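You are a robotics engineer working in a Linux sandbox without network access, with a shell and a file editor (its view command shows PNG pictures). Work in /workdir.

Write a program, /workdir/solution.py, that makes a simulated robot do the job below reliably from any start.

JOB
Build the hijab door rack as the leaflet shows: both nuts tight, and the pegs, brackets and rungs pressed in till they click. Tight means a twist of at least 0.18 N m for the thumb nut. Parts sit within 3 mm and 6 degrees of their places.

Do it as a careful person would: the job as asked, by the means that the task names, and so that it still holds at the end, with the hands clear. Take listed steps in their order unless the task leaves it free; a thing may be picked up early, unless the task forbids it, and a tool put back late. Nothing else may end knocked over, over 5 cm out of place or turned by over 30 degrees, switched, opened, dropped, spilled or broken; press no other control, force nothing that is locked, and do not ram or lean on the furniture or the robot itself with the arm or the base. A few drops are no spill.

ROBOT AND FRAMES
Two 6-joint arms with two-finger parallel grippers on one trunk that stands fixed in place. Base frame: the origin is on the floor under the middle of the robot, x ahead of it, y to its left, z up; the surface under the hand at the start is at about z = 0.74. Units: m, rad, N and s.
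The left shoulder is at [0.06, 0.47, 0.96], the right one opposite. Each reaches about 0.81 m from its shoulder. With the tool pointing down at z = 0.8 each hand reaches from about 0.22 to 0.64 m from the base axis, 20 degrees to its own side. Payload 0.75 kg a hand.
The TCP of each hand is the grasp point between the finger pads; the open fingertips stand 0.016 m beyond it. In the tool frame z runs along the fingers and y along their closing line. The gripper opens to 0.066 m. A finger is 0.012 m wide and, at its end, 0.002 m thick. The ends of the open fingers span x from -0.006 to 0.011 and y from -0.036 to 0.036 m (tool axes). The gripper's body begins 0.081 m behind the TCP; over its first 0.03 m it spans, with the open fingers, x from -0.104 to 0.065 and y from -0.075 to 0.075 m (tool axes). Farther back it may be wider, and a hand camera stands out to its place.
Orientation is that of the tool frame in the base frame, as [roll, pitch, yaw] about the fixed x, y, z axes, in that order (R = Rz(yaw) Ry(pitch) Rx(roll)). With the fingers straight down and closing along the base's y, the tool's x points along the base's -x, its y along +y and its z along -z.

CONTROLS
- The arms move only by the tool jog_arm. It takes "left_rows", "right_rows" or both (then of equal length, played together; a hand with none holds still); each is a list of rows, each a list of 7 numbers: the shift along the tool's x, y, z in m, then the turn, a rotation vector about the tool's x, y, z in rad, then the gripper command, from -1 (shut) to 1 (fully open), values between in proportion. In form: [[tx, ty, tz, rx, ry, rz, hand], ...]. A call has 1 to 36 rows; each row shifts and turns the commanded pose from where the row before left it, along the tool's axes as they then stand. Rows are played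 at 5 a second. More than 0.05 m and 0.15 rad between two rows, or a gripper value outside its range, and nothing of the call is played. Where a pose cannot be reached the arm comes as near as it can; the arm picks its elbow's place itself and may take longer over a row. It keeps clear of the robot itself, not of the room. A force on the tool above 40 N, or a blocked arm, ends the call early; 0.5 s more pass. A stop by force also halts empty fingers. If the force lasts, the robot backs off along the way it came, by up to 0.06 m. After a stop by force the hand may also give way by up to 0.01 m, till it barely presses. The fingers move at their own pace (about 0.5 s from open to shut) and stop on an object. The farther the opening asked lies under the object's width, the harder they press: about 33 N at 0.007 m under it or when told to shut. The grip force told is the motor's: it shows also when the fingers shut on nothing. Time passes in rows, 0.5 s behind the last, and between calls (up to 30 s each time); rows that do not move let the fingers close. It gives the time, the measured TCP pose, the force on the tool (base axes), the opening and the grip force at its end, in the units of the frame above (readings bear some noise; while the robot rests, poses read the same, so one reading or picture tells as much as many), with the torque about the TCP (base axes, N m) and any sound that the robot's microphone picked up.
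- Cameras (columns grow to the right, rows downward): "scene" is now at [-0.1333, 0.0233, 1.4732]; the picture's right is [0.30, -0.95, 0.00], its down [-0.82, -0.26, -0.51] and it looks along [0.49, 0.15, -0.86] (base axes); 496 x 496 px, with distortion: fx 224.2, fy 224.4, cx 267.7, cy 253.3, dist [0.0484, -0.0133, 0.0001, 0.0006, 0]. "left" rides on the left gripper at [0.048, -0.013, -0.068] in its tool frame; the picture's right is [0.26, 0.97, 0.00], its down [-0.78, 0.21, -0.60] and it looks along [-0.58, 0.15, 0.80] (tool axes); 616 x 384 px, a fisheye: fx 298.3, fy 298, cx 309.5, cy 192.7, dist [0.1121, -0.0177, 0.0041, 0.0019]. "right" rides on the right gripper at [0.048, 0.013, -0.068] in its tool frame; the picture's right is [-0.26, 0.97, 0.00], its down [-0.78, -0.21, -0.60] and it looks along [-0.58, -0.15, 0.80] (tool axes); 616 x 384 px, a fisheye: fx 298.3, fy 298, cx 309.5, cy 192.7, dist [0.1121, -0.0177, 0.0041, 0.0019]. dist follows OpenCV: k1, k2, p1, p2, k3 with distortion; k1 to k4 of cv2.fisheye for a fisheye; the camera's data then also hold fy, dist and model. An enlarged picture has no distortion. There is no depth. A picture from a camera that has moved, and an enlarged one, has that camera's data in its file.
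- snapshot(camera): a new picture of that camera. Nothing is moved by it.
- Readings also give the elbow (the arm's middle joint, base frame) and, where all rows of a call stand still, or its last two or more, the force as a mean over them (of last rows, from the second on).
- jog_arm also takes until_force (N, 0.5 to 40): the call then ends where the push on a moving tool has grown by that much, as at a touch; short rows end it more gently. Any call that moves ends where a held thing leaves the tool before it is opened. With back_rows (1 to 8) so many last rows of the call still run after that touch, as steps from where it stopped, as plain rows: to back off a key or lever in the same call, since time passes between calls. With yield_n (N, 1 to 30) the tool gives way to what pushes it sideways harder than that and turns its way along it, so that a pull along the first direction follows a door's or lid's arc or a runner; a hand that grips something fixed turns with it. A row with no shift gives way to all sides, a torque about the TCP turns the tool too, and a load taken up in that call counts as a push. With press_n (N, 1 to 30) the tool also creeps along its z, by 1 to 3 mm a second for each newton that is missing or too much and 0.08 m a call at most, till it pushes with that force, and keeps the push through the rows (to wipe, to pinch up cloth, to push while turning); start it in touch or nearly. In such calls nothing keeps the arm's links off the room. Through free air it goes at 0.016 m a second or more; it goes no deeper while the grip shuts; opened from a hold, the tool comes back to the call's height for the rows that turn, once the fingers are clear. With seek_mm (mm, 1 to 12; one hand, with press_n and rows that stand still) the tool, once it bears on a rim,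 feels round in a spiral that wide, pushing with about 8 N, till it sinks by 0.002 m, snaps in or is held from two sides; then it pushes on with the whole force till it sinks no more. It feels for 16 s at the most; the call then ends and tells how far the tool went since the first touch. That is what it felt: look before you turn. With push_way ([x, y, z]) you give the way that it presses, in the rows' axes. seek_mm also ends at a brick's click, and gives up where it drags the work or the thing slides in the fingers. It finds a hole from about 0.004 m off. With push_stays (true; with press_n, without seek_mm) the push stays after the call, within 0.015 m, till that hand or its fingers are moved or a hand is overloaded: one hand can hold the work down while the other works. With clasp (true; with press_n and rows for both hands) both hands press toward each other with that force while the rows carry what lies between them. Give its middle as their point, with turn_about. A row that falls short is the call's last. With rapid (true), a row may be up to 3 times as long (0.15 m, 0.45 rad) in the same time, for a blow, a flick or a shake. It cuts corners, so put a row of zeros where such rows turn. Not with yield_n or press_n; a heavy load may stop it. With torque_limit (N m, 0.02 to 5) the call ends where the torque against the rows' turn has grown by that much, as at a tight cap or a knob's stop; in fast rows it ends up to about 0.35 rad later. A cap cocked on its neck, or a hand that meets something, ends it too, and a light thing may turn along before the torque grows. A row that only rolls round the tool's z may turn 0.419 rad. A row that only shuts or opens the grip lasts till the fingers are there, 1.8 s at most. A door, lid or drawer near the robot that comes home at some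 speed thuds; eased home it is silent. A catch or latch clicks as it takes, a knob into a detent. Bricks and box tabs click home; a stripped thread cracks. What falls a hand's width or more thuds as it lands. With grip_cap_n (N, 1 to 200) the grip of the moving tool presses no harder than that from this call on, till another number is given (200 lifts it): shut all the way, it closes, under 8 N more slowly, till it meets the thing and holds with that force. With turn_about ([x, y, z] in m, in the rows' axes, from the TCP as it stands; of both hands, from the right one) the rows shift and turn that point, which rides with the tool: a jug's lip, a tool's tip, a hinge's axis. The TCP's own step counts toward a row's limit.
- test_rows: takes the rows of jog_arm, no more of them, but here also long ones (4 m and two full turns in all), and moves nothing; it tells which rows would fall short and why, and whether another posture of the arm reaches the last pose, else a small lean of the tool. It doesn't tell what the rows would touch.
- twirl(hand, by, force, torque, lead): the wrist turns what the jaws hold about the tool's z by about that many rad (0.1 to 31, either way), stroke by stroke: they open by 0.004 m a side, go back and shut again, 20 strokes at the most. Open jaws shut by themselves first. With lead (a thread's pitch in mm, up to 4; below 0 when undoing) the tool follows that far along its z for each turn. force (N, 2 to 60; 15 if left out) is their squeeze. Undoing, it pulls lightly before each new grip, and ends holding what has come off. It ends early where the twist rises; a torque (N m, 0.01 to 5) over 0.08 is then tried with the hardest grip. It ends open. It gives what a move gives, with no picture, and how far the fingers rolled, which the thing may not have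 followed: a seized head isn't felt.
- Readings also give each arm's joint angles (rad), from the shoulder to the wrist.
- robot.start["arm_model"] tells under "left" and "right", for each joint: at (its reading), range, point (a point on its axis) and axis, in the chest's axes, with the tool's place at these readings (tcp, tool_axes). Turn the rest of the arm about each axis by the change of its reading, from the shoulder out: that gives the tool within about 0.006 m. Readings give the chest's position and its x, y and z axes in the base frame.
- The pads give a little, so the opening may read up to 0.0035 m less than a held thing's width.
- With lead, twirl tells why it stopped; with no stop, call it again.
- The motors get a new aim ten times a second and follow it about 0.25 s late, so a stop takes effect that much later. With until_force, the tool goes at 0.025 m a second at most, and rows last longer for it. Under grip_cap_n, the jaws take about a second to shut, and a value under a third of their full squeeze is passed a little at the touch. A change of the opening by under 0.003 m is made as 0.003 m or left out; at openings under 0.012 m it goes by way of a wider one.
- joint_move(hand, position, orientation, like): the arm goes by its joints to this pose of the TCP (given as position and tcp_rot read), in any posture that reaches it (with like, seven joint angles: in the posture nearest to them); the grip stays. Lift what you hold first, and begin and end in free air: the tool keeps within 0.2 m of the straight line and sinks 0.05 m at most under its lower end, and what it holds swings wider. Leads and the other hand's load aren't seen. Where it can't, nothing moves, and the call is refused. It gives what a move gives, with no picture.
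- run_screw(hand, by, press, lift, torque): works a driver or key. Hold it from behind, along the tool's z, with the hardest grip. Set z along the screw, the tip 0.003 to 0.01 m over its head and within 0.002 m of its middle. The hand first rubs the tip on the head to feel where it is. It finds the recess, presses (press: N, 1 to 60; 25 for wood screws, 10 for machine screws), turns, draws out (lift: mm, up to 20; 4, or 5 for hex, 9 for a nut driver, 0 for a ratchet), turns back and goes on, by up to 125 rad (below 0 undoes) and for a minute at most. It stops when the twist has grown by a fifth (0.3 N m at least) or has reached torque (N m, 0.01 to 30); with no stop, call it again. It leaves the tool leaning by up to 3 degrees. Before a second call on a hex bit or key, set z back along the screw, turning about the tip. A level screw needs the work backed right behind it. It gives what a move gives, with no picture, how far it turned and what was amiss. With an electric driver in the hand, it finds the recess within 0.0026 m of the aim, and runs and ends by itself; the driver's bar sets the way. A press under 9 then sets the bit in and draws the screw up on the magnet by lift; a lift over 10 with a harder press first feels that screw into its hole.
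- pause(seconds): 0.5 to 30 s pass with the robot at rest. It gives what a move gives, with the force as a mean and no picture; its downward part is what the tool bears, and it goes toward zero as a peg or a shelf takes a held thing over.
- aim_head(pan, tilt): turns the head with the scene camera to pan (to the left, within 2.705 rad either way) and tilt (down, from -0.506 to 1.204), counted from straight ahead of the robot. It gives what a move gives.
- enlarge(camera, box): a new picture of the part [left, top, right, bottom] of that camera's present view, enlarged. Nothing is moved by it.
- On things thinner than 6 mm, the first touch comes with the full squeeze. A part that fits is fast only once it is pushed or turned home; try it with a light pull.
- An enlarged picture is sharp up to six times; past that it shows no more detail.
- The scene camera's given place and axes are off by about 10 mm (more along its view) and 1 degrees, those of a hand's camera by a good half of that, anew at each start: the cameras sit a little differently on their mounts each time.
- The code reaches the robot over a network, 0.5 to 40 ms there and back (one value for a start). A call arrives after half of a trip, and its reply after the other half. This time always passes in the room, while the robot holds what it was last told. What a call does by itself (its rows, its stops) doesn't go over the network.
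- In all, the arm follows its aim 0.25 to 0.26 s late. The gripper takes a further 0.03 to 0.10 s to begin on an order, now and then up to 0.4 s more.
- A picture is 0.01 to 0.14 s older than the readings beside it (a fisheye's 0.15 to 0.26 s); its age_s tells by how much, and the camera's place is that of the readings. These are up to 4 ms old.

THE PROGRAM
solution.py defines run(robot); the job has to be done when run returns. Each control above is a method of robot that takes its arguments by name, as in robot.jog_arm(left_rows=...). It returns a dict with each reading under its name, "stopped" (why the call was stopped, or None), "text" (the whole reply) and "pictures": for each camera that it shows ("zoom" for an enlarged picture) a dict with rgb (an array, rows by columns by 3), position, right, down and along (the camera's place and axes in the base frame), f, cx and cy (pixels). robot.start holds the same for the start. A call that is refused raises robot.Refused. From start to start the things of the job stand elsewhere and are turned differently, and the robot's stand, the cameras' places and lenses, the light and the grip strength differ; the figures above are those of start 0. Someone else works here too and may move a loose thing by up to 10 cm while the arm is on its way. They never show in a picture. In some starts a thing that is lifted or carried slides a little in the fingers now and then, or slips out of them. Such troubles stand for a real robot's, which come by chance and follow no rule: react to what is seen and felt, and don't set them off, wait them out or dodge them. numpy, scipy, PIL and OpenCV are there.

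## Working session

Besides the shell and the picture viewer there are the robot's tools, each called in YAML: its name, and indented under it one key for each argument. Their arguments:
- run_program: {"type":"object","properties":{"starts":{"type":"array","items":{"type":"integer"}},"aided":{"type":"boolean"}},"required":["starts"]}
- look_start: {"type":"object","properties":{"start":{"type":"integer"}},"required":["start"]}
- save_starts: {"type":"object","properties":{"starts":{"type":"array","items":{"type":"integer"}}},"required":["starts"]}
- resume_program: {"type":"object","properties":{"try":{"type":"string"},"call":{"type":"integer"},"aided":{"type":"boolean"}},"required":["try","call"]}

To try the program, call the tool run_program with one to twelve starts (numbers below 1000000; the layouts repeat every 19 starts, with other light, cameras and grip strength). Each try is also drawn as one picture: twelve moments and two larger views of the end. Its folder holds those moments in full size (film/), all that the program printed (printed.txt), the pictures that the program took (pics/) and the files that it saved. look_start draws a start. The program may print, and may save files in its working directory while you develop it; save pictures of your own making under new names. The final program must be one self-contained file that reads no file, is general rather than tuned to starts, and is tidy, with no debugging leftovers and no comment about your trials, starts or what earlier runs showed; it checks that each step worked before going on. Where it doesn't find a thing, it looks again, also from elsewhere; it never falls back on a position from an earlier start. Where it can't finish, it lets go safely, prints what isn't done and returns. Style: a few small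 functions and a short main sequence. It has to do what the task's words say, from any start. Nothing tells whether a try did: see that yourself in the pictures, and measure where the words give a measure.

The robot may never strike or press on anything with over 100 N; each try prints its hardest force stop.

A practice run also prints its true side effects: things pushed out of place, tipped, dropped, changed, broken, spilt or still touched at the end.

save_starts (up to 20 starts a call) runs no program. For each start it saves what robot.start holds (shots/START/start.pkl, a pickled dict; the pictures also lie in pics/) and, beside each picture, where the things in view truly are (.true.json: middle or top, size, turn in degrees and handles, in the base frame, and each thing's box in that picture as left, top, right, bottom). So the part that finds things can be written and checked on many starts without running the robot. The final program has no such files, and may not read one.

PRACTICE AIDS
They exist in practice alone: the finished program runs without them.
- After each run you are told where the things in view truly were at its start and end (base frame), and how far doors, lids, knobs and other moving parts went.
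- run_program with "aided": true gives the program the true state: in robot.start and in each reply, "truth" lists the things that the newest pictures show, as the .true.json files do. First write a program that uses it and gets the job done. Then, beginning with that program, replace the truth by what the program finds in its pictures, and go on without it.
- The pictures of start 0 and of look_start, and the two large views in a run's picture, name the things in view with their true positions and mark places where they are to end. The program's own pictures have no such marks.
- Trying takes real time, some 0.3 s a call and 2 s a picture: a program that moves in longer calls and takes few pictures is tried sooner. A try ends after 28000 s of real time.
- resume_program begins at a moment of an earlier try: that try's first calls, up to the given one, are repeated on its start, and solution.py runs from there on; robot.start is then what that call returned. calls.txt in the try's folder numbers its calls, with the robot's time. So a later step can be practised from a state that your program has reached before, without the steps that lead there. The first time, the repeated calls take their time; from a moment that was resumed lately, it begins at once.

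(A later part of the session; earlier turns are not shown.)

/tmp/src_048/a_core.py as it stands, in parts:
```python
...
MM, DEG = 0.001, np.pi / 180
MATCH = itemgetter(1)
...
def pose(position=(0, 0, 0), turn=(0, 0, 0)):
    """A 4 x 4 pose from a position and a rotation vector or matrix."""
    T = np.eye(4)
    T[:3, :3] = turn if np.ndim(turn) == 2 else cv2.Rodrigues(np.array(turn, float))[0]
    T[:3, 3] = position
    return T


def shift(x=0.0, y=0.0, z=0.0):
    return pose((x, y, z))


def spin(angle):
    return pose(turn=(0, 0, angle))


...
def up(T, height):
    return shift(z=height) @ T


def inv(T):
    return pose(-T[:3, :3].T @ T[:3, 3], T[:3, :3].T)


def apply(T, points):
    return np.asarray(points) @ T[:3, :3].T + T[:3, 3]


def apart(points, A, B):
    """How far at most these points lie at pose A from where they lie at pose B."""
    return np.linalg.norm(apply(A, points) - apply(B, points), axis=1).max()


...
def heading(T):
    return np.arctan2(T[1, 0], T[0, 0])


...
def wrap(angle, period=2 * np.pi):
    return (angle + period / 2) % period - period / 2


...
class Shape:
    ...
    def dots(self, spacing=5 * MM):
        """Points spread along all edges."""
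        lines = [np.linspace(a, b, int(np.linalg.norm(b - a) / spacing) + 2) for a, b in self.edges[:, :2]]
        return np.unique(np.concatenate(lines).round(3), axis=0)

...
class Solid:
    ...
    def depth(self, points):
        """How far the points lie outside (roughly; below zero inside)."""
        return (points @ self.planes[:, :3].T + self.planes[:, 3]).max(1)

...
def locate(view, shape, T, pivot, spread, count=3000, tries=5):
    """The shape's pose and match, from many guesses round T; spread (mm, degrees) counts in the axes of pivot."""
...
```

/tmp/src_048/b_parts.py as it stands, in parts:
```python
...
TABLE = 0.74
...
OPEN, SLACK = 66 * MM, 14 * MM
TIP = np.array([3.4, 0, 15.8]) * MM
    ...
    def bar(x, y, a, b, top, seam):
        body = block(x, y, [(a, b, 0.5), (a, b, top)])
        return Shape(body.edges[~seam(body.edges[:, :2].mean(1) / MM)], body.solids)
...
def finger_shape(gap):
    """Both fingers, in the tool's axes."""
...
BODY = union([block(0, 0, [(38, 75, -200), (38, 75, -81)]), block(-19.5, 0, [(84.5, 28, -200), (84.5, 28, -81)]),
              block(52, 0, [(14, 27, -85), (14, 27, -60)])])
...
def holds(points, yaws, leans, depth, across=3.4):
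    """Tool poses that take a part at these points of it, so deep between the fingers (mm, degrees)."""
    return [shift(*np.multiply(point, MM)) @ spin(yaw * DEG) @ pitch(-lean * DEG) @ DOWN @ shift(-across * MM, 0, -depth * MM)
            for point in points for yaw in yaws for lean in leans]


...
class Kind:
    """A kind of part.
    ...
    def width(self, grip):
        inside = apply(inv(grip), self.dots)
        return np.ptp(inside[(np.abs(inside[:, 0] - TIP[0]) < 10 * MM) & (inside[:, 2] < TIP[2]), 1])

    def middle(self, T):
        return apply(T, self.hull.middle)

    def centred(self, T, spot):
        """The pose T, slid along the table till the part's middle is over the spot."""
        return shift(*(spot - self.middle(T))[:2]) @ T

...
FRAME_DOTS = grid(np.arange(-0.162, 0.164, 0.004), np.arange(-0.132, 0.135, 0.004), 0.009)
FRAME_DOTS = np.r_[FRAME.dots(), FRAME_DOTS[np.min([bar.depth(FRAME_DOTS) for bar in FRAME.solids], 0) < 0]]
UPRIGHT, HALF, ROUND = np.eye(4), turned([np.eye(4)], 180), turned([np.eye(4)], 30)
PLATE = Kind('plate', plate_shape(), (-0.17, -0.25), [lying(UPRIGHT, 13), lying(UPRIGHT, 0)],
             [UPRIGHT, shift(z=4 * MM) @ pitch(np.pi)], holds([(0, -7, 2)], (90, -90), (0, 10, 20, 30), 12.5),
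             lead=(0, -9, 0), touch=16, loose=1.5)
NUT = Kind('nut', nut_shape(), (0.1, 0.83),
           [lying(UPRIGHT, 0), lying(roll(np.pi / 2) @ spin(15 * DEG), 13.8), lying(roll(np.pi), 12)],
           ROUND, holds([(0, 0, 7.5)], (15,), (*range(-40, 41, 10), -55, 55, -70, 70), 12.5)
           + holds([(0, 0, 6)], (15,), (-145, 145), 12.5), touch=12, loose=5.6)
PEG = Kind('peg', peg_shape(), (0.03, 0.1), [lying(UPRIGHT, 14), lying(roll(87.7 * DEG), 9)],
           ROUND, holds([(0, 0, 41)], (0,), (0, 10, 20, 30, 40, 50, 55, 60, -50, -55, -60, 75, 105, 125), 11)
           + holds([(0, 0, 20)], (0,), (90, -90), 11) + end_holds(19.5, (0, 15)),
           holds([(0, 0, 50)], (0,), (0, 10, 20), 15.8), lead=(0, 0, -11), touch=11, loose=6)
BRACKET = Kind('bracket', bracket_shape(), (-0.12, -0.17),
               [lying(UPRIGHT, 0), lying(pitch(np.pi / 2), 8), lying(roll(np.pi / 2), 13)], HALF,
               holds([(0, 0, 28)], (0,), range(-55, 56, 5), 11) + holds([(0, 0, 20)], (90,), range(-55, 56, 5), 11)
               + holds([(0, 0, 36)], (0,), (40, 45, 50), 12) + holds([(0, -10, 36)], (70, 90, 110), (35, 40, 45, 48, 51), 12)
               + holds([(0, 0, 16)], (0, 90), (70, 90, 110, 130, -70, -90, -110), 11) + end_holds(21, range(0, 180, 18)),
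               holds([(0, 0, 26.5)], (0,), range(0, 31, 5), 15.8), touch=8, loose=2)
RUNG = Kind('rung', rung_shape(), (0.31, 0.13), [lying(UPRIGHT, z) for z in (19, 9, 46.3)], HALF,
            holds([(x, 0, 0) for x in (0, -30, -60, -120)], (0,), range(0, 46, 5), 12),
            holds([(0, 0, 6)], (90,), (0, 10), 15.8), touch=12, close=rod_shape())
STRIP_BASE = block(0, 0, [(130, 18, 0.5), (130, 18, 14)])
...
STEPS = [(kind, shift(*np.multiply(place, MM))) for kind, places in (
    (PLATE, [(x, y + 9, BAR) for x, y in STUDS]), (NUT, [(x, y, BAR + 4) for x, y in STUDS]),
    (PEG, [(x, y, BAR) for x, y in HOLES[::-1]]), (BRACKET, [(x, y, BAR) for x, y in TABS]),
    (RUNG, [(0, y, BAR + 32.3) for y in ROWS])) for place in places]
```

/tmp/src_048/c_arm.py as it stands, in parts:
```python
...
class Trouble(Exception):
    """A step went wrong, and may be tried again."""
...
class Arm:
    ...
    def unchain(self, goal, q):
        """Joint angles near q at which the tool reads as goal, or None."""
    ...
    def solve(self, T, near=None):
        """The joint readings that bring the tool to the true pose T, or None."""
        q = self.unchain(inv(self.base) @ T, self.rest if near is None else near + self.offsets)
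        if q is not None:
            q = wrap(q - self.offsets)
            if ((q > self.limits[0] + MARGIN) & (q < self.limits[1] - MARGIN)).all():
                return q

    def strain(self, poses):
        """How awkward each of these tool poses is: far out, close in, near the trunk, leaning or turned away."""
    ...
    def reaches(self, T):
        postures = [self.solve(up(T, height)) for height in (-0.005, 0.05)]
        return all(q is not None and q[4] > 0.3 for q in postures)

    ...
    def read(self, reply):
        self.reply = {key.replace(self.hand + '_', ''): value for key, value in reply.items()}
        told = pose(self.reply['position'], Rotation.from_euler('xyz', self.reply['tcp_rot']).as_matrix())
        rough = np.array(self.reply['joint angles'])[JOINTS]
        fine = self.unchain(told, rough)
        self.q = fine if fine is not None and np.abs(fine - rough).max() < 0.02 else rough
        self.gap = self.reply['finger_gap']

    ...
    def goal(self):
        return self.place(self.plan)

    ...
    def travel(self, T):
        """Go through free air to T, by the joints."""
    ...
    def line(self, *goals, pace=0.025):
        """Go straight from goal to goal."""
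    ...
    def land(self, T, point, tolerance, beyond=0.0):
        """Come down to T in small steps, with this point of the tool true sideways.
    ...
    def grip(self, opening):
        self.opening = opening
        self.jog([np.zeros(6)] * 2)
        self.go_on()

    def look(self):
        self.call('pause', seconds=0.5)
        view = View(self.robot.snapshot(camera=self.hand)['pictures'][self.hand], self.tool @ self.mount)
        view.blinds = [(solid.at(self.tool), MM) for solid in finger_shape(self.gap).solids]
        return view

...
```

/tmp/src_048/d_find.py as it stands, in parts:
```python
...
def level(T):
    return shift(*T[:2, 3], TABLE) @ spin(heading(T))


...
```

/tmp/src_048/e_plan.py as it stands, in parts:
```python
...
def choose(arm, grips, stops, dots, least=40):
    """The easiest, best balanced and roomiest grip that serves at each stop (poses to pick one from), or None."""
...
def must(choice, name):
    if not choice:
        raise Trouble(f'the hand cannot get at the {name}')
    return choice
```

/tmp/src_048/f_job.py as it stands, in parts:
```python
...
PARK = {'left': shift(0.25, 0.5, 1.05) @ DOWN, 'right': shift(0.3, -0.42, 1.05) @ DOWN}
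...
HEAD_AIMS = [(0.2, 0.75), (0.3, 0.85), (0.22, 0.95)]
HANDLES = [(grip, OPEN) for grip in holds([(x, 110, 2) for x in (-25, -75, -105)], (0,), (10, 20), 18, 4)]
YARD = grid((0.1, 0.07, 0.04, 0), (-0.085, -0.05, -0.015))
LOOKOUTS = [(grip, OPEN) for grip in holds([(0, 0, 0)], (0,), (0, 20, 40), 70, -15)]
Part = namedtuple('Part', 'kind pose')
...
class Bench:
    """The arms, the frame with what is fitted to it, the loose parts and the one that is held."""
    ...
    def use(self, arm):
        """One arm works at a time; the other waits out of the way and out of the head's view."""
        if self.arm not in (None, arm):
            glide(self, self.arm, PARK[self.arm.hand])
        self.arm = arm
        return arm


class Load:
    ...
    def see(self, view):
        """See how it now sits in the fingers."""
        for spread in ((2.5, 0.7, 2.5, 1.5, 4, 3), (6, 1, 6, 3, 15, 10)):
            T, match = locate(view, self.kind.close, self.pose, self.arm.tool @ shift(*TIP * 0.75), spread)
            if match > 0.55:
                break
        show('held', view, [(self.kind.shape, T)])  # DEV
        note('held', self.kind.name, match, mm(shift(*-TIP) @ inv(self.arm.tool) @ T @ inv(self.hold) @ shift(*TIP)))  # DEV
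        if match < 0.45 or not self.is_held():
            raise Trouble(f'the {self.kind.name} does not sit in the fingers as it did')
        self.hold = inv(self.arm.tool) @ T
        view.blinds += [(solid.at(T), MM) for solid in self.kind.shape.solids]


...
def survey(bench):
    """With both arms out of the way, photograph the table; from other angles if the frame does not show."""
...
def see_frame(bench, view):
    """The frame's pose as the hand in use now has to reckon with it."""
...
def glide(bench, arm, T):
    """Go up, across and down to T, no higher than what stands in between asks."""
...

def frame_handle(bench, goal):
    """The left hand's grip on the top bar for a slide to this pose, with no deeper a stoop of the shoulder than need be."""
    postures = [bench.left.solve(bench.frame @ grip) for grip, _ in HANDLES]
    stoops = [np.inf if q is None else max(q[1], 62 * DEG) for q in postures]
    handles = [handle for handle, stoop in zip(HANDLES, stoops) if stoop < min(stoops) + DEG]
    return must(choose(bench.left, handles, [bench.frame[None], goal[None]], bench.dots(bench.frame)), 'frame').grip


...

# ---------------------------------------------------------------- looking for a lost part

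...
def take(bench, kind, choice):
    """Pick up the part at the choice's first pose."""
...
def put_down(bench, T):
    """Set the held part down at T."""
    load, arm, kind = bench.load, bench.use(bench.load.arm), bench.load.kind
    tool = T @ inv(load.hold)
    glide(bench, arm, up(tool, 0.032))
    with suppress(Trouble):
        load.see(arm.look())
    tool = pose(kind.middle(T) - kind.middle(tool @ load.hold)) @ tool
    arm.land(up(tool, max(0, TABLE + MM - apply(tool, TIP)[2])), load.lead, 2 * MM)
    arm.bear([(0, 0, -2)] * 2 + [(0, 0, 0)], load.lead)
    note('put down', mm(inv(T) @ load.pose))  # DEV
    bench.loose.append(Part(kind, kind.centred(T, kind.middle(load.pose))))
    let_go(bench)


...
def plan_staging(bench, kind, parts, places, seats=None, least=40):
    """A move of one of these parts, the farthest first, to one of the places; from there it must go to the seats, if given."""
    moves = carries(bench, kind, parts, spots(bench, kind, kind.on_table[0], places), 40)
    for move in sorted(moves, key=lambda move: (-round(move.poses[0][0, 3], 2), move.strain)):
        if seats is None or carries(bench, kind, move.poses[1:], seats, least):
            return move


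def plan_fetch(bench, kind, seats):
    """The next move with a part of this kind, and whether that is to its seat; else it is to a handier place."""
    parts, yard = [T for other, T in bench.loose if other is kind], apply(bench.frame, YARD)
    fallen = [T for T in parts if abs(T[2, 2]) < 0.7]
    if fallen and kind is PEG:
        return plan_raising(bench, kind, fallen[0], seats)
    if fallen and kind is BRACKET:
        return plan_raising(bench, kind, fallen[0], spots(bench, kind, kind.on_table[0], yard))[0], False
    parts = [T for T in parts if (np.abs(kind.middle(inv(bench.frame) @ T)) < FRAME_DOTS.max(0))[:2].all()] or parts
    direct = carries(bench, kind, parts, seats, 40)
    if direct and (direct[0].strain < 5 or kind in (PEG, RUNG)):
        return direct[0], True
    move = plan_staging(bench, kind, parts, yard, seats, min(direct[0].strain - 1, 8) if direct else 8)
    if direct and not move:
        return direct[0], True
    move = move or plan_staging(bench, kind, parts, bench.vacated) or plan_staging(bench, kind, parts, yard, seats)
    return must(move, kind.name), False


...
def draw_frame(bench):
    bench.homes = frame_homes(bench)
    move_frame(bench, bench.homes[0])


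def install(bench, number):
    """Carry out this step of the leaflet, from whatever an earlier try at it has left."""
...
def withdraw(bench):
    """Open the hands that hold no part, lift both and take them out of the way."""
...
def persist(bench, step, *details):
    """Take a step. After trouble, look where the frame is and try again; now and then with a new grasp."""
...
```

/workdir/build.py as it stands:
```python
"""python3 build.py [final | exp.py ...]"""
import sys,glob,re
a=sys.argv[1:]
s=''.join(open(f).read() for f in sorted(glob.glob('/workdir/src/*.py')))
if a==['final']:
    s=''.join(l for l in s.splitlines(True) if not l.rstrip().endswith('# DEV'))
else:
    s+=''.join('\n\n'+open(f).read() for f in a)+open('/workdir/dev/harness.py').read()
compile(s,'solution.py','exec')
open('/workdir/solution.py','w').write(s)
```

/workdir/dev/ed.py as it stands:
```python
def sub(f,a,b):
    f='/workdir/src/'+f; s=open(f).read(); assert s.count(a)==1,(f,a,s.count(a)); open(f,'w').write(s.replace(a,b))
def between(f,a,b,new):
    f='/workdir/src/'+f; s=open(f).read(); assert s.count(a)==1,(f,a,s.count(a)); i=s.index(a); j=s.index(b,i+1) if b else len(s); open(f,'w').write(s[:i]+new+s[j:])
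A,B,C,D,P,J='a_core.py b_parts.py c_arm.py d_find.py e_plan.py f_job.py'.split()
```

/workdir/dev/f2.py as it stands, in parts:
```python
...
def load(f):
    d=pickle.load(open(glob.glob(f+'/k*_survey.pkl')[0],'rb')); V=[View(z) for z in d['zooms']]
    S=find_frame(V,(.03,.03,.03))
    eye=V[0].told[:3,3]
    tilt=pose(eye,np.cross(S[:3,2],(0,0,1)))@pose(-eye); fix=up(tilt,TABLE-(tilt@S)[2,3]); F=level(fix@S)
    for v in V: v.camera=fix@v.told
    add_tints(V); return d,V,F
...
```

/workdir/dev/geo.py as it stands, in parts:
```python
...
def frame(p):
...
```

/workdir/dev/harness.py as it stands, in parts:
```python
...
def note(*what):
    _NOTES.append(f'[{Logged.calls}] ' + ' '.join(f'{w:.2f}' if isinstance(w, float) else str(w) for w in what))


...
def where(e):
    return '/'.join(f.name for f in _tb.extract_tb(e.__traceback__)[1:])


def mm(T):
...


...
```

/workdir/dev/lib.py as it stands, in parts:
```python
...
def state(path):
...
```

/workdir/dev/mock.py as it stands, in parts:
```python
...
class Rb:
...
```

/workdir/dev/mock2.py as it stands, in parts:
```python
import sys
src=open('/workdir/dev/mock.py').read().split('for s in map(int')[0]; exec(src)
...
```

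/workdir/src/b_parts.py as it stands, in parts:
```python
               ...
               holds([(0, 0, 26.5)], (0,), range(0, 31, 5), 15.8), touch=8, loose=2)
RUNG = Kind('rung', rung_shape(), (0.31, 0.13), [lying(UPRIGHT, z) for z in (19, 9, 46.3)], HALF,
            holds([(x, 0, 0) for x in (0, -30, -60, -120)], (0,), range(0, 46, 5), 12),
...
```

```bash
cd /workdir && cat > dev/mix.py <<'EOF'
"""python3 dev/mix.py seed n : made-up layouts, planning only"""
exec(open('/workdir/dev/mock.py').read().split("for s in map(int")[0])
lay={}
for d in sorted(glob.glob('/workdir/runs/04[2678]_start*')):
    f=glob.glob(d+'/k*_state0.pkl'); s=int(d.split('start')[1])%19
    if f: lay[s]=f[0]
def frame_of(s):
    for f in glob.glob(f'/workdir/shots/{s}/pics/*.true.json'):
        for t in json.load(open(f))['things']:
            if t['name']=='rack frame': return shift(*t['centre'][:2],TABLE)@spin(t['yaw']*DEG)
def about(T,c,dx,dy,a): return shift(c[0]+dx,c[1]+dy)@spin(a)@shift(-c[0],-c[1])@T
rng=np.random.default_rng(int(sys.argv[1])); K=[k for k in lay if k!=15]
for it in range(int(sys.argv[2])):
  while True:
    a,b,c,e=rng.choice(K,4); B=state(lay[a]); B.robot=Rb(); L,R,U=state(lay[b]),state(lay[c]),state(lay[e])
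    B.frame=about(frame_of(a),frame_of(a)[:2,3],rng.normal()*.012,rng.normal()*.005,rng.normal()*2*DEG)
    def group(S,kind,sx,sy,sa):
        Ts=[T for k,T in S.loose if k is kind]; m=np.mean([T[:2,3] for T in Ts],0); p=rng.normal(size=3)*(sx,sy,sa*DEG)
        return [Part(kind,about(T,m,*p)) for T in Ts]
    loose=group(L,PEG,.012,.006,3)+group(L,PLATE,.015,.008,8)+group(U,RUNG,.015,.005,2)
    loose+=[Part(k,about(T,T[:2,3],*rng.normal(size=2)*.012,rng.uniform(-1,1))) for k,T in L.loose if k is NUT]
    loose+=[Part(k,about(T,T[:2,3],*rng.normal(size=2)*.008,rng.uniform(-.6,.6)-np.pi/2-heading(T))) for k,T in R.loose if k is BRACKET]
    pegs=[T for k,T in loose if k is PEG]; strip=level(pegs[2])
    B.clutter=np.r_[R.clutter[R.clutter[:,1]<.3][:,:3],L.clutter[(L.clutter[:,1]>=.3)&(L.clutter[:,2]>TABLE+.0145)],apply(strip,STRIP_BASE.dots())]
    B.loose=loose; ok=len(loose)==18
    for k,T in loose:
        if k is not PEG and cKDTree(B.dots(T)[:,:2]).query(apply(T,k.dots)[:,:2])[0].min()<.009: ok=False; break
    if ok and cKDTree(apply(B.frame,FRAME_DOTS)[:,:2]).query(apply(strip,STRIP_BASE.dots())[:,:2])[0].min()>.01: break
  for arm in (B.left,B.right): arm.was=0; arm.hover=0; arm.opening=OPEN; arm.travel(PARK[arm.hand])
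  B.arm=None; _NOTES.clear(); t0=time.time()
  try: draw_frame(B); [install(B,n) for n in range(18)]; end='ok'
  except Trouble as ex:
    end='TROUBLE '+str(ex)+' '+where(ex)+f' step {len(B.fitted)} '+str([((T[:2,3]/MM).round(),round(heading(T)/DEG)) for k,T in B.loose if k is STEPS[min(len(B.fitted),17)][0]])+str(B.frame[:2,3])
    save_=dict(B.__dict__); pickle.dump({**{k:v for k,v in save_.items() if k not in('robot','left','right','arm','load')},'fitted':[(k.name,T) for k,T in B.fitted],'loose':[(k.name,T) for k,T in B.loose],'left':{x:y for x,y in B.left.__dict__.items() if x!='robot'},'right':{x:y for x,y in B.right.__dict__.items() if x!='robot'},'arm':None,'calls':0},open(f'/tmp/mix_{sys.argv[1]}_{it}.pkl','wb'))
  w=[l.split() for l in _NOTES if 'FETCH' in l or 'STAGE' in l]
  print(it,(a,b,c,e),end,' '.join(f'{"S" if l[1]=="STAGE" else ""}{l[2][:2]}{l[3][0].upper()}{float(l[4]):.0f}/{float(l[-1]):.0f}' for l in w if float(l[4])>9),flush=True)
EOF
(timeout 570 python3 dev/mix.py 1 30 > /tmp/x1.txt 2>&1 & timeout 570 python3 dev/mix.py 2 30 > /tmp/x2.txt 2>&1; wait); cat /tmp/x1.txt /tmp/x2.txt | sed 's/np.int64//g; s/array//g' | cut -c1-250
```

```text
0 ((13), (3), (17), (1)) ok 
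1 ((10), (9), (9), (13)) TROUBLE the hand cannot get at the frame draw_frame/move_frame/frame_handle/must step 0 [(([435., 585.]), -98), (([531., 570.]), -98)][0.49 0.23] 
2 ((6), (17), (14), (11)) ok 
3 ((17), (16), (17), (16)) ok 
4 ((10), (4), (18), (7)) ok SbrR10/45
0 ((11), (6), (3), (8)) ok 
1 ((6), (10), (6), (2)) TROUBLE the hand cannot get at the bracket install/fetch/plan_fetch/must step 14 [(([ 661., -104.]), -117)][0.39 0.21] 
2 ((9), (17), (11), (0)) ok 
3 ((8), (13), (18), (7)) TROUBLE the hand cannot get at the frame draw_frame/move_frame/frame_handle/must step 0 [(([478., 533.]), -79), (([575., 550.]), -79)][0.52 0.22] 
4 ((6), (9), (4), (13)) ok 
```

```bash
cd /workdir && cat > /tmp/d.py <<'EOF'
exec(open('/workdir/dev/lib.py').read())
def why(B,arm,W,o,but):
    dots=B.dots(but); near=apply(inv(W),dots); out=[]
    for i,s in enumerate(BODY.solids+finger_shape(o).solids):
        dd=s.depth(near)
        if dd.min()<(.006 if i<3 else .001): out.append((i,round(dd.min()/MM),(dots[dd.argmin()]/MM).round().astype(int).tolist()))
    return out
for f in ('1_1','2_3'):
    B=state(f'/tmp/mix_{f}.pkl'); print(f,B.frame[:2,3],heading(B.frame)/DEG,'shoulder',apply(B.left.base,B.left.points[1]),'home',B.homes[0][:2,3])
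    for g,o in HANDLES:
        q=B.left.solve(B.frame@g)
        print('  ',apply(g,TIP)[0].round(3),round(np.arccos(-g[2,2])/DEG),q is not None and round(q[1]/DEG),[(round(B.left.strain((T@g)[None])[0],1),B.left.reaches(T@g),why(B,B.left,T@g,o,B.frame)) for T in (B.frame,B.homes[0])])
B=state('/tmp/mix_2_1.pkl'); T=[T for k,T in B.loose if k is BRACKET][0]; arm=B.right; print(apply(arm.base,arm.points[1]))
for g,o in BRACKET.grips:
    for S in T@BRACKET.turns:
        st=arm.strain((S@g)[None])[0]
        if st<40: print('  ',(apply(g,TIP*.7)/MM).round(),round(np.arccos(-g[2,2])/DEG),round(st,1),arm.reaches(S@g),why(B,arm,S@g,min(o,OPEN),T))
EOF
python3 /tmp/d.py | sed 's/np.float64//g' | cut -c1-200
```

```text
1_1 [0.49 0.23] -90.20252042228365 shoulder [0.07 0.47 0.96] home [0.37 0.22]
   -0.025 10 57 [((1.0), True, [(5, -7, [644, 256, 780]), (6, -10, [652, 272, 800])]), ((0.8), True, [])]
   -0.025 20 56 [((1.5), True, [(5, -7, [644, 256, 780]), (6, -12, [652, 280, 800])]), ((1.4), True, [])]
   -0.075 10 54 [((1.0), True, [(5, -6, [644, 296, 780]), (6, -10, [652, 320, 800])]), ((0.9), True, [])]
   -0.075 20 53 [((1.6), True, [(5, -3, [652, 304, 790]), (6, -12, [652, 328, 800])]), ((1.6), True, [])]
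   -0.105 10 52 [((1.0), True, [(5, -3, [652, 328, 790]), (6, -10, [652, 352, 800])]), ((1.0), True, [])]
   -0.105 20 52 [((1.7), True, [(2, 5, [583, 424, 800]), (5, -3, [652, 336, 790]), (6, -12, [652, 352, 800])]), ((1.6), True, [])]
2_3 [0.52 0.22] -93.07597022501287 shoulder [0.06 0.47 0.96] home [0.38 0.24]
   -0.025 10 False [((inf), False, [(5, -4, [668, 240, 770]), (6, -9, [684, 256, 800])]), ((0.8), True, [])]
   -0.025 20 69 [((5.4), True, [(2, 4, [660, 296, 800]), (5, -5, [676, 256, 780]), (6, -12, [684, 264, 800])]), ((1.5), True, [])]
   -0.075 10 67 [((4.4), True, [(5, -6, [676, 296, 780]), (6, -9, [684, 296, 800])]), ((0.9), True, [])]
   -0.075 20 65 [((4.1), True, [(5, -6, [676, 296, 780]), (6, -10, [692, 320, 800])]), ((1.6), True, [])]
   -0.105 10 65 [((3.6), True, [(6, -7, [684, 344, 800])]), ((1.0), True, [])]
   -0.105 20 64 [((3.7), True, [(5, 0, [684, 344, 780]), (6, -12, [692, 352, 800])]), ((1.7), True, [])]
[ 0.05 -0.47  0.96]
   [ 1.  0. 27.] 55 9.8 False [(1, -24, [572, -274, 800])]
   [ 1.  0. 27.] 50 9.7 False [(1, -13, [588, -274, 800])]
   [ 1.  0. 27.] 45 10.3 False [(1, -7, [596, -266, 800])]
   [ 1.  0. 29.] 50 7.8 False []
   [ 1.  0. 29.] 55 7.7 False []
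   [ 0.  0. 37.] 45 8.3 False []
   [-0.  0. 37.] 50 7.5 False []
   [  0. -10.  37.] 51 9.1 False [(2, 5, [558, -87, 765])]
   [ 0.  0. 17.] 70 10.3 False [(0, -19, [636, -274, 800]), (1, -23, [572, -266, 790])]
   [ 0.  0. 17.] 90 20.6 False [(0, -37, [612, -274, 760]), (1, -23, [572, -266, 800])]
   [ 0.  0. 15.] 70 12.6 False [(0, -26, [628, -274, 800]), (1, -27, [572, -274, 760])]
   [-0.  0. 15.] 90 17.8 False [(0, -35, [596, -266, 750]), (1, -23, [572, -266, 790])]
   [ 0. -1. 21.] 90 33.9 False [(0, -27, [588, -274, 800]), (1, -27, [596, -274, 760])]
   [-0. -1. 21.] 90 32.1 False [(0, -6, [548, -266, 800]), (1, -27, [580, -282, 760])]
   [-1. -1. 21.] 90 32.7 False [(1, -14, [532, -274, 770]), (2, -10, [563, -95, 757])]
   [-1. -1. 21.] 90 33.5 False [(0, -9, [553, -95, 757]), (1, -28, [513, -94, 761]), (2, -1, [563, -83, 761])]
   [-1. -1. 21.] 90 32.1 False [(0, -15, [548, -95, 757]), (1, -28, [474, -81, 761])]
   [-1. -1. 21.] 90 32.4 False [(1, -28, [508, -94, 761])]
   [-0. -1. 21.] 90 33.0 False [(0, 0, [532, -274, 800]), (1, -21, [556, -266, 760])]
   [-0. -1. 21.] 90 35.4 False [(0, -26, [572, -266, 800]), (1, -27, [596, -274, 760])]
```

```bash
cd /workdir && cat > /tmp/d.py <<'EOF'
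exec(open('/workdir/dev/lib.py').read())
lay={}
for d in sorted(glob.glob('/workdir/runs/04[2678]_start*')):
    f=glob.glob(d+'/k*_state0.pkl'); s=int(d.split('start')[1])%19
    if f: lay.setdefault(s,[]).append(d)
for s in sorted(lay):
    out=[]
    for d in lay[s]:
        B=state(d+'/k*_state0.pkl'); l=[l for l in open(d+'/notes.txt') if 'frame found' in l][1]
        v=np.array(l.split('[')[2].strip(']\n').split(),float); F=shift(v[0]*MM,v[1]*MM,TABLE)@spin(v[5]*DEG)
        c=B.clutter[(B.clutter[:,2]>TABLE+.02)]; 
        best=[min(s_.depth(apply(inv(F@g),c)).min() for s_ in finger_shape(OPEN).solids)/MM for g,o in HANDLES]
        k=c[(np.abs(c[:,1]-F[1,3]-.06)<.06)]
        out.append(f'F{v[0]:.0f} leaf{k[:,0].min()/MM if len(k) else 0:.0f} m{max(best):.0f}')
    print(s,out)
B=state('/tmp/mix_2_1.pkl'); T=[T for k,T in B.loose if k is BRACKET][0]; arm=B.right; print(arm.limits/DEG)
for g,o in BRACKET.grips:
    for S in T@BRACKET.turns:
        st=arm.strain((S@g)[None])[0]
        if st<10: print('  ',(apply(g,TIP*.7)/MM).round(),round(np.arccos(-g[2,2])/DEG),round(st,1),[None if q is None else (wrap(q-arm.offsets)/DEG).round() for h in (-.005,.05) for q in [arm.unchain(inv(arm.base)@up(S@g,h),arm.rest)]])
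EOF
python3 /tmp/d.py | sed 's/np.float64//g; s/array//g' | cut -c1-200
```

```text
0 ['F486 leaf684 m34', 'F514 leaf716 m35', 'F498 leaf700 m35']
1 ['F462 leaf668 m35', 'F470 leaf676 m33', 'F461 leaf668 m34']
2 ['F450 leaf676 m59', 'F447 leaf676 m59', 'F452 leaf676 m56']
3 ['F476 leaf732 m85', 'F456 leaf716 m83', 'F440 leaf700 m84', 'F460 leaf716 m84']
4 ['F493 leaf708 m33', 'F488 leaf708 m37', 'F484 leaf700 m32']
5 ['F483 leaf692 m33', 'F488 leaf700 m35']
6 ['F483 leaf708 m38', 'F452 leaf676 m41', 'F463 leaf692 m38']
7 ['F452 leaf660 m46']
8 ['F503 leaf684 m20', 'F507 leaf684 m18']
9 ['F457 leaf644 m37']
10 ['F493 leaf684 m9', 'F498 leaf692 m11']
11 ['F522 leaf692 m-1']
12 ['F473 leaf676 m22']
13 ['F458 leaf668 m34', 'F483 leaf692 m35', 'F479 leaf692 m33']
14 ['F430 leaf692 m76']
15 ['F419 leaf652 m52', 'F419 leaf652 m53']
16 ['F524 leaf740 m35', 'F521 leaf732 m37']
17 ['F481 leaf692 m34', 'F482 leaf692 m29']
18 ['F434 leaf644 m47', 'F432 leaf636 m50']
[[-175. -104.    2. -175. -105. -175.]
 [ 175.   70.  178.  175.  126.  175.]]
   [ 1.  0. 27.] 55 9.8 [([23., 70., 45., 65., 36., 95.]), ([ 23.,  63.,  48.,  60.,  38., 100.])]
   [ 1.  0. 27.] 50 9.7 [([ 23.,  71.,  40.,  52.,  39., 107.]), ([ 23.,  64.,  43.,  49.,  41., 112.])]
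   [ 1.  0. 29.] 50 7.8 [([ 24.,  71.,  38.,  51.,  39., -71.]), ([ 24.,  65.,  40.,  47.,  42., -66.])]
   [ 1.  0. 29.] 55 7.7 [([ 23.,  70.,  43.,  63.,  37., -83.]), ([ 23.,  63.,  46.,  59.,  39., -77.])]
   [ 0.  0. 37.] 45 8.3 [([ 24.,  72.,  31.,  39.,  45., -59.]), ([ 24.,  67.,  32.,  37.,  49., -55.])]
   [-0.  0. 37.] 50 7.5 [([ 24.,  70.,  39.,  50.,  40., -70.]), ([ 24.,  64.,  41.,  47.,  43., -65.])]
   [  0. -10.  37.] 51 9.1 [([ 43.,  73.,  33., -51.,  48.,  76.]), ([ 43.,  67.,  35., -48.,  50.,  72.])]
```

```bash
cd /workdir && cat > dev/farmap.py <<'EOF'
exec(open('/workdir/dev/lib.py').read())
B=state('/workdir/runs/048_start94/k*_state9.pkl'); B.loose=[p for p in B.loose if p.kind is not BRACKET and p.kind is not RUNG]; 
B.clutter=np.array([[0,0,0.]])
G=BRACKET.grips if len(sys.argv)<2 else [(g,BRACKET.width(g)+SLACK) for g in eval(sys.argv[1])]
G=[(g,o) for g,o in G if 30<np.arccos(-g[2,2])/DEG<66]
dots=B.dots()
for arm in (B.right,):
  print(apply(arm.base,arm.points[1]),arm.offsets/DEG)
  for x in (.64,.66,.68,.70):
    row=[]
    for y in (-.2,-.16,-.12,-.08,-.04):
        row.append(''.join('#' if choose(arm,G,[shift(x,y,TABLE)@spin(h*DEG)@HALF],dots) else 'L' if choose(B.left,G,[shift(x,y,TABLE)@spin(h*DEG)@HALF],dots) else '.' for h in range(-135,-44,10)))
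    print(x,'  '.join(row),flush=True)
EOF
python3 dev/farmap.py; python3 - <<'EOF'
import json,glob,numpy as np
for s in range(19):
    th={}
    for f in glob.glob(f'/workdir/shots/{s}/pics/*.true.json'):
        for t in json.load(open(f))['things']: th[(t['name'],tuple(t['centre']))]=t
    print([(s,round(t['centre'][0]*1e3),round(t['centre'][1]*1e3),round(t['yaw']),round(1e3*np.hypot(t['centre'][0]-.06,t['centre'][1]+.47))) for t in th.values() if t['name']=='rung bracket' and t['centre'][0]>.655],end='')
EOF
```

```text
[ 0.07 -0.47  0.96] [ 0.03 -0.05  0.46 -0.6   1.54  0.1 ]
0.64 ##########  ##########  ##########  ##########  ##########
0.66 ##########  ##########  ##########  ##########  ##..######
0.68 ##########  ##########  ##########  ##.#######  .....#####
0.7 ##########  ##########  ##.#######  ....######  ..........
[][][][(3, 657, -170, -85, 668)][][(5, 661, -162, -100, 675)][(6, 663, -85, -87, 715)][(7, 673, -136, -125, 698)][][][(10, 665, -127, -76, 695)][][(12, 671, -160, -63, 685)][(13, 671, -124, -58, 702), (13, 677, -163, -92, 689)][][(15, 687, -184, -121, 689)][(16, 664, -73, -94, 723)][][(18, 667, -40, -67, 744), (18, 672, -164, -88, 684)]
```

```bash
cd /workdir && for d in runs/0[34]*; do [ -f $d/notes.txt ] && grep -vE "locate|  land" $d/notes.txt | grep -A3 -E "(STAGE|FETCH) bracket.* (4[5-9]|5[0-9])\.00$" | grep -E "STAGE|FETCH|gripped|held|put down" | sed "s#^#${d:5} #"; done | cut -c1-130 | tail -42
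```

```text
042_start75 [804] STAGE bracket right 9.74 [ 0.67 -0.04  0.74] [0.38 0.16 0.74] 45.00
042_start75 [816] gripped 15.70 17.43 [-2.05  1.09  0.24 -0.4  -0.18 -0.36]
042_start75 [820] held bracket 0.79 [-1.28 -3.03 -1.03  0.68 -2.03  0.39]
042_start75 [828] put down [ 1.45 -1.6   4.7   1.43  0.87 -1.36]
047_start0 [1019] STAGE bracket left 7.93 [0.36 0.12 0.75] [0.32 0.21 0.74] 45.00
047_start0 [1037] gripped 25.20 26.00 [-0.24 -0.43 -0.26  0.06 -0.43  0.26]
047_start0 [1042] held bracket 0.75 [-0.85  0.01 -0.31  0.32  0.29  0.13]
047_start0 [1049] put down [ 0.27 -0.35  0.14 -0.43  0.49  0.23]
047_start1 [1045] STAGE bracket left 7.97 [0.35 0.15 0.75] [0.31 0.24 0.74] 45.00
047_start1 [1056] gripped 25.00 26.00 [ 0.23 -1.86 -0.23  0.2  -0.02  0.71]
047_start1 [1061] held bracket 0.79 [-1.89  0.02  0.12  1.03  0.5   1.5 ]
047_start1 [1067] put down [ 0.91 -1.03  1.33 -2.06  0.68 -0.27]
047_start10 [961] STAGE bracket left 7.78 [0.38 0.33 0.75] [0.34 0.11 0.74] 48.00
047_start10 [971] gripped 14.80 16.00 [-0.45  0.02  0.57 -0.06 -0.03 -0.12]
047_start10 [976] held bracket 0.78 [ 0.32 -0.13 -0.58  0.7  -1.75  0.26]
047_start10 [994] put down [-0.06  1.08  0.61  1.68 -0.48 -0.71]
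047_start13 [1258] STAGE bracket left 8.62 [0.36 0.16 0.75] [0.32 0.11 0.74] 45.00
047_start13 [1269] gripped 25.10 26.00 [ 0.27 -2.15  0.17  0.46 -0.    0.8 ]
047_start13 [1274] held bracket 0.79 [0.63 0.11 1.5  0.12 6.51 1.12]
047_start13 [1281] put down [-2.2  -1.24  1.67 -0.98  6.47 -1.26]
048_start94 [852] STAGE bracket right 9.98 [ 0.67 -0.04  0.74] [0.34 0.18 0.74] 45.00
048_start94 [864] gripped 14.90 17.43 [-0.08 -0.57 -0.57  0.48 -0.33 -1.05]
048_start94 [868] held bracket 0.43 [ -0.01  -1.12 -10.59  -3.88   0.45  -8.97]
048_start94 [875] put down [-0.27 -1.19  0.51  0.55 -1.54  0.76]
```

```bash
cd /workdir && python3 dev/farmap.py "holds([(0,0,36)],(-25,-12,12,25),(45,50,55),12)+holds([(0,-10,36)],(70,80,90,100,110),(45,48,51,54),12)+holds([(0,0,36)],(0,),(45,50,55),12)+holds([(0,0,28)],(0,),(45,50,55),11)"; python3 dev/farmap.py "holds([(0,0,37)],(-25,0,25),(45,50,55),12)+holds([(0,-10,37)],(65,90,115),(45,50,55),12)"; sed -i 's/for height in (-0.005, 0.05)\]/for height in (-0.001, 0.05)]/' src/c_arm.py;  python3 dev/farmap.py;  sed -i 's/for height in (-0.001, 0.05)\]/for height in (-0.005, 0.05)]/' src/c_arm.py
```

```text
[ 0.07 -0.47  0.96] [ 0.03 -0.05  0.46 -0.6   1.54  0.1 ]
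0.64 ##########  ##########  ##########  ##########  ##########
0.66 ##########  ##########  ##########  ##########  ##########
0.68 ##########  ##########  ##########  ##########  .....#####
0.7 ##########  ##########  ##########  ###.######  ..........
[ 0.07 -0.47  0.96] [ 0.03 -0.05  0.46 -0.6   1.54  0.1 ]
0.64 ##########  ##########  ##########  ##########  ##########
0.66 ##########  ##########  ##########  ##########  ##########
0.68 ##########  ##########  ##########  ##########  ....####.#
0.7 ##########  ##########  ##########  ###.######  ..........
[ 0.07 -0.47  0.96] [ 0.03 -0.05  0.46 -0.6   1.54  0.1 ]
0.64 ##########  ##########  ##########  ##########  ##########
0.66 ##########  ##########  ##########  ##########  ##..######
0.68 ##########  ##########  ##########  ##.#######  .....#####
0.7 ##########  ##########  ##.#######  ....######  ..........
```

```bash
cd /workdir && sed -i 's/for x in (.64,.66,.68,.70)/for x in (.66,.68,.69,.70)/' dev/farmap.py; python3 dev/farmap.py "holds([(-4,0,38)],(-25,0,25),(44,48,52),13)+holds([(0,-10,38)],(65,90,115),(44,48,52),13)";  python3 dev/farmap.py "holds([(-4,0,38)],(-30,-15,0,15,30),(46,49,52),14)+holds([(0,-10,38)],(60,75,90,105,120),(46,49,52),14)"; python3 dev/farmap.py "holds([(-4,0,38)],(-30,-15,0,15,30),(49,),14)+holds([(0,-10,38)],(60,75,90,105,120),(49,),14)"
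```

```text
[ 0.07 -0.47  0.96] [ 0.03 -0.05  0.46 -0.6   1.54  0.1 ]
0.66 ##########  ##########  ##########  ##########  ##########
0.68 ##########  ##########  ##########  ##########  #...######
0.69 ##########  ##########  ##########  ##########  .......#.#
0.7 ##########  ##########  ##########  ###.######  ..........
[ 0.07 -0.47  0.96] [ 0.03 -0.05  0.46 -0.6   1.54  0.1 ]
0.66 ##########  ##########  ##########  ##########  ##########
0.68 ##########  ##########  ##########  ##########  ##########
0.69 ##########  ##########  ##########  ##########  ......####
0.7 ##########  ##########  ##########  ##########  ..........
[ 0.07 -0.47  0.96] [ 0.03 -0.05  0.46 -0.6   1.54  0.1 ]
0.66 ##########  ##########  ##########  ##########  ##########
0.68 ##########  ##########  ##########  ##########  ###.######
0.69 ##########  ##########  ##########  ##########  ........#.
0.7 ##########  ##########  ##########  ##########  ..........
```

```bash
cd /workdir && cat > /tmp/e.py <<'EOF'
exec(open('/workdir/dev/ed.py').read())
sub(B,"RUNG = Kind('rung'",'''FAR_BRACKET = Kind('bracket', BRACKET.shape, BRACKET.tint, BRACKET.rests, HALF,
                   holds([(-4, 0, 38)], (-18, 0, 18), (46, 49, 52), 13)
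                   + holds([(0, -10, 38)], range(60, 121, 15), (46, 49, 52), 14))
RUNG = Kind('rung\'''')
sub(J,"    return must(move, kind.name), False\n","""    if kind is BRACKET and not move:
        move = plan_staging(bench, FAR_BRACKET, parts, [*bench.vacated, *yard])
    return must(move, kind.name), False
""")
sub(J,"""        for spread in ((2.5, 0.7, 2.5, 1.5, 4, 3), (6, 1, 6, 3, 15, 10)):
            T, match = locate(view, self.kind.close, self.pose, self.arm.tool @ shift(*TIP * 0.75), spread)
            if match > 0.55:
                break
""","""        pivot, T, match = self.arm.tool @ shift(*TIP * 0.75), self.pose, 0
        for spread in ((2.5, 0.7, 2.5, 1.5, 4, 3), (6, 1, 6, 3, 15, 10), (3, 2, 3, 12, 8, 12)):
            if match < 0.55:
                T, match = max((T, match), locate(view, self.kind.close, self.pose, pivot, spread), key=MATCH)
""")
sub(J,"    bench.loose.append(Part(kind, kind.centred(T, kind.middle(load.pose))))\n","    bench.loose.append(Part(kind, kind.centred(spin(heading(load.pose @ inv(T))) @ T, kind.middle(load.pose))))\n")
between(J,"def frame_handle(","# ---------------------------------------------------------------- looking for a lost part",'''def plan_slide(bench, goal):
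    """The left hand's grip on the top bar for a slide to this pose, stooping no more than need be.

    Where that bar is hemmed in, a short pull by the bottom bar.
    """
    arm, frame, dots = bench.left, bench.frame[None], bench.dots(bench.frame)
    postures = [arm.solve(bench.frame @ grip) for grip, _ in TOP_HANDLES]
    stoops = [np.inf if q is None else max(q[1], 62 * DEG) for q in postures]
    handles = [handle for handle, stoop in zip(TOP_HANDLES, stoops) if stoop < min(stoops) + DEG]
    return must(choose(arm, handles, [frame, goal[None]], dots)
                or choose(arm, BOTTOM_HANDLES, [frame, shift(-0.04) @ frame], dots), 'frame')


def move_frame(bench, goal):
    """Slide the frame, unless it lies near enough to this pose."""
    for slack in (20, 12, 12, 20, 20):
        if apart(FRAME_DOTS, goal, bench.frame) < slack * MM:
            return
        slide, arm = plan_slide(bench, goal), bench.use(bench.left)
        arm.opening = slide.opening
        glide(bench, arm, up(bench.frame @ slide.grip, 0.035))
        arm.land(see_frame(bench, arm.look()) @ slide.grip, TIP, 2 * MM)
        arm.grip(0)
        if arm.gap < slide.opening - 0.021:
            raise Trouble('the frame is not in the fingers')
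        arm.line(slide.poses[1] @ slide.grip, pace=0.012)
        arm.grip(slide.opening)
        bench.frame = slide.poses[1]
        arm.line(up(arm.goal, 0.05))
        survey(bench)
        note('frame moved', goal[:2, 3] / MM, mm(inv(goal) @ bench.frame))  # DEV
    raise Trouble('the frame does not slide')


''')
sub(J,"HANDLES = [(grip, OPEN) for grip in holds([(x, 110, 2) for x in (-25, -75, -105)], (0,), (10, 20), 18, 4)]\n",
"""TOP_HANDLES = [(grip, OPEN) for grip in holds([(x, 110, 2) for x in (-25, -75, -105)], (0,), (10, 20), 18, 4)]
BOTTOM_HANDLES = [(grip, 0.031) for grip in holds([(0, -127.4, 2)], (0,), (0, 10, 20), 18, 4)]
""")
EOF
python3 /tmp/e.py; sed -i 's/import sys$/import sys/' dev/mix.py
python3 - <<'EOF'
s=open('/workdir/dev/mix.py').read()
s=s.replace("""    for k,T in loose:
        if k is not PEG and cKDTree(B.dots(T)[:,:2]).query(apply(T,k.dots)[:,:2])[0].min()<.009: ok=False; break
""","""    P=[apply(T,k.dots)[::3,:2] for k,T in loose]+[apply(B.frame,FRAME_DOTS)[::2,:2],B.clutter[B.clutter[:,2]<TABLE+.001][:,:2],apply(strip,STRIP_BASE.dots())[:,:2]]
    own=np.concatenate([np.full(len(p),i) for i,p in enumerate(P)]); allp=np.concatenate(P)
    for i,(k,T) in enumerate(loose):
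        near=(own!=i)&(np.abs(allp-k.middle(T)[:2]).max(1)<k.hull.radius+.01)
        if k is not PEG and near.any() and cKDTree(P[i]).query(allp[near],distance_upper_bound=.01)[0].min()<.009: ok=False; break
""")
s=s.replace("B.clutter=np.r_[R.clutter[R.clutter[:,1]<.3][:,:3],L.clutter[(L.clutter[:,1]>=.3)&(L.clutter[:,2]>TABLE+.0145)],apply(strip,STRIP_BASE.dots())]","C=R.clutter; B.clutter=np.r_[C[(C[:,1]<.3)|(C[:,0]>.63)|(C[:,1]>.64)],apply(strip,STRIP_BASE.dots())]")
s=s.replace("a,b,c,e=rng.choice(K,4); B=state(lay[a]); B.robot=Rb(); L,R,U=state(lay[b]),state(lay[c]),state(lay[e])","a,b,c,e=rng.choice(K,4); a=c; B=state(lay[a]); B.robot=Rb(); L,R,U=ST[b],ST[c],ST[e]")
s=s.replace("rng=np.random","ST={k:state(v) for k,v in lay.items()}; import functools; frame_of=functools.cache(frame_of)\nrng=np.random")
open('/workdir/dev/mix.py','w').write(s)
EOF
export OMP_NUM_THREADS=1 OPENBLAS_NUM_THREADS=1; (timeout 570 python3 dev/mix.py 1 30 > /tmp/x1.txt 2>&1 & timeout 570 python3 dev/mix.py 2 30 > /tmp/x2.txt 2>&1; wait); cat /tmp/x1.txt /tmp/x2.txt | sed 's/np.int64//g; s/array//g' | cut -c1-250
```

```text
0 ((17), (3), (17), (1)) ok 
1 ((17), (16), (17), (16)) ok 
2 ((18), (4), (18), (7)) ok SbrR10/45
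3 ((10), (6), (10), (9)) ok 
4 ((6), (13), (6), (6)) ok 
5 ((14), (4), (14), (9)) ok 
6 ((12), (12), (12), (4)) ok ruL9/25
7 ((6), (6), (6), (8)) ok 
8 ((3), (9), (3), (13)) ok 
9 ((3), (18), (3), (14)) TROUBLE the hand cannot get at the plate install/fetch/plan_fetch/must step 1 [(([544., 589.]), -108)][0.38 0.23] 
0 ((6), (10), (6), (2)) ok 
1 ((11), (17), (11), (0)) ok 
2 ((18), (13), (18), (7)) ok SbrR10/46
3 ((4), (9), (4), (13)) ok 
4 ((10), (6), (10), (18)) ok 
5 ((6), (9), (6), (8)) ok 
6 ((7), (4), (7), (8)) ok 
7 ((0), (4), (0), (17)) ok 
8 ((6), (5), (6), (10)) ok SbrR9/40
```

```bash
cd /workdir && cat > /tmp/d.py <<'EOF'
exec(open('/workdir/dev/lib.py').read())
def why(B,W,o,but):
    dots=B.dots(but); near=apply(inv(W),dots); out=[]
    for i,s in enumerate(BODY.solids+finger_shape(o).solids):
        dd=s.depth(near); out.append((round(dd.min()/MM)-(6 if i<3 else 1),i,(dots[dd.argmin()]/MM).round().astype(int).tolist()))
    return min(out)
B=state('/tmp/mix_1_9.pkl'); T=[T for k,T in B.loose if k is PLATE][0]
for g,o in PLATE.grips:
    for S in T@PLATE.turns:
        st=B.left.strain((S@g)[None])[0]
        if st<40: print('  ',round(np.arccos(-g[2,2])/DEG),round(st,1),B.left.reaches(S@g),why(B,S@g,o,T))
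seen=set()
for d in sorted(glob.glob('/workdir/runs/04[2678]_start*')):
    s=int(d.split('start')[1])%19
    if s in seen or not glob.glob(d+'/k*_state0.pkl'): continue
    seen.add(s); B=state(d+'/k*_state0.pkl'); out=[]
    for kind in (PLATE,NUT,PEG,BRACKET,RUNG):
        m=[]
        for k,T in B.loose:
            if k is kind and (kind is not RUNG):
                c=B.clutter[B.clutter[:,2]>TABLE+.016]; best=-99
                for arm in (B.left,B.right):
                  for g,o in kind.grips:
                    if -g[2,2]<.6: continue
                    Ws=T@kind.turns@g
                    for W in Ws[arm.strain(Ws)<12][:3]:
                        near=apply(inv(W),c); near=near[np.abs(near).max(1)<.25]
                        if len(near)==0: best=99; continue
                        v=min(s_.depth(near).min()/MM-(6 if i<3 else 1) for i,s_ in enumerate(BODY.solids+finger_shape(min(o,OPEN)).solids))
                        if v>best and arm.reaches(W): best=v
                m.append(best)
        if m: out.append(f'{kind.name} {min(m):.0f}')
    print(s,out,flush=True)
EOF
python3 /tmp/d.py | sed 's/np.float64//g; s/array//g' | cut -c1-200
```

```text
   0 0.1 True (-6, 0, [532, 672, 860])
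   10 0.4 True (-13, 0, [508, 672, 900])
   20 1.0 True (-21, 0, [484, 672, 920])
   30 1.9 True (-28, 0, [460, 672, 900])
   0 2.9 True (-8, 0, [524, 672, 860])
   10 3.2 True (-4, 0, [540, 672, 860])
   20 3.8 True (1, 0, [556, 672, 860])
   30 5.9 True (5, 0, [564, 672, 860])
2 ['plate 58', 'nut 47', 'peg 113', 'bracket 21']
3 ['plate 43', 'nut 58', 'peg 113', 'bracket 28']
4 ['plate 31', 'nut 82', 'peg 122', 'bracket 37']
5 ['plate 13', 'nut 68', 'peg 93', 'bracket 27']
6 ['plate 23', 'nut 80', 'peg 102', 'bracket 8']
8 ['plate 56', 'nut 52', 'peg 97', 'bracket 45']
13 ['plate 44', 'nut 87', 'peg 82', 'bracket 20']
15 ['plate 26', 'nut 113', 'peg 62', 'bracket 39']
16 ['plate 34', 'nut 68', 'peg 119', 'bracket 39']
17 ['plate 29', 'nut 107', 'peg 97', 'bracket 36']
18 ['plate 21', 'nut 59', 'peg 65', 'bracket 34']
0 ['plate 38', 'nut 93', 'peg 129', 'bracket 28']
1 ['plate 41', 'nut 137', 'peg 89', 'bracket 37']
7 ['plate 35', 'nut 45', 'peg 101', 'bracket 7']
9 ['plate 34', 'nut 63', 'peg 34', 'bracket 49']
10 ['plate 43', 'nut 32', 'peg 129', 'bracket 39']
11 ['plate 13', 'nut 54', 'peg 110', 'bracket 30']
12 ['plate 37', 'nut 79', 'peg 114', 'bracket 19']
14 ['plate 36', 'nut 76', 'peg 32', 'bracket 36']
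```

```bash
cd /workdir && cat > /tmp/e.py <<'EOF'
exec(open('/workdir/dev/ed.py').read())
between(P,"    near = apply(inv(T), dots)","def choose(",'''    near = apply(inv(T), dots)
    pieces = (BODY.solids, 10 * MM, 6 * MM), (finger_shape(opening).solids, -3 * MM, MM)
    return all(apply(T, solid.corners)[:, 2].min() > TABLE + low and solid.depth(near).min() > margin
               for solids, low, margin in pieces for solid in solids)


''')
EOF
python3 /tmp/e.py; cat > dev/far.py <<'EOF'
_plan_slide, FIRST = plan_slide, [1]
def plan_slide(bench, goal):
    if FIRST:
        FIRST.pop(); frame = bench.frame[None]
        return must(choose(bench.left, BOTTOM_HANDLES, [frame, shift(-0.04) @ frame], bench.dots(bench.frame)), 'frame')
    return _plan_slide(bench, goal)
def stage(bench, grips):
    parts = sorted((T for k, T in bench.loose if k is BRACKET and T[1, 3] < 0), key=lambda T: -T[0, 3])[:1]
    FAR_BRACKET.grips = grips
    move = must(plan_staging(bench, FAR_BRACKET, parts, apply(bench.frame, YARD)), 'bracket')
    note('STAGE', move.arm.hand, move.strain, move.poses[0][:3, 3], move.poses[1][:3, 3], move.grip[:2, 1], move.opening / MM, np.arccos(-move.grip[2, 2]) / DEG)
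    take(bench, BRACKET, move)
    put_down(bench, move.poses[1])
    note('noted', mm(bench.loose[-1].pose))
def run(robot):
    bench = Bench(robot)
    persist(bench, get_ready); persist(bench, take_stock); persist(bench, calibrate, bench.left)
    persist(bench, draw_frame); persist(bench, calibrate, bench.right)
    G = list(FAR_BRACKET.grips)
    for grips in (G, G[0:3] + G[6:9], G[9:12] + G[21:24]):
        try:
            stage(bench, grips)
        except Trouble as e:
            note('TROUBLE', e); withdraw(bench)
    bench.use(None)
EOF
python3 build.py dev/far.py
```

```text
(no output)
```

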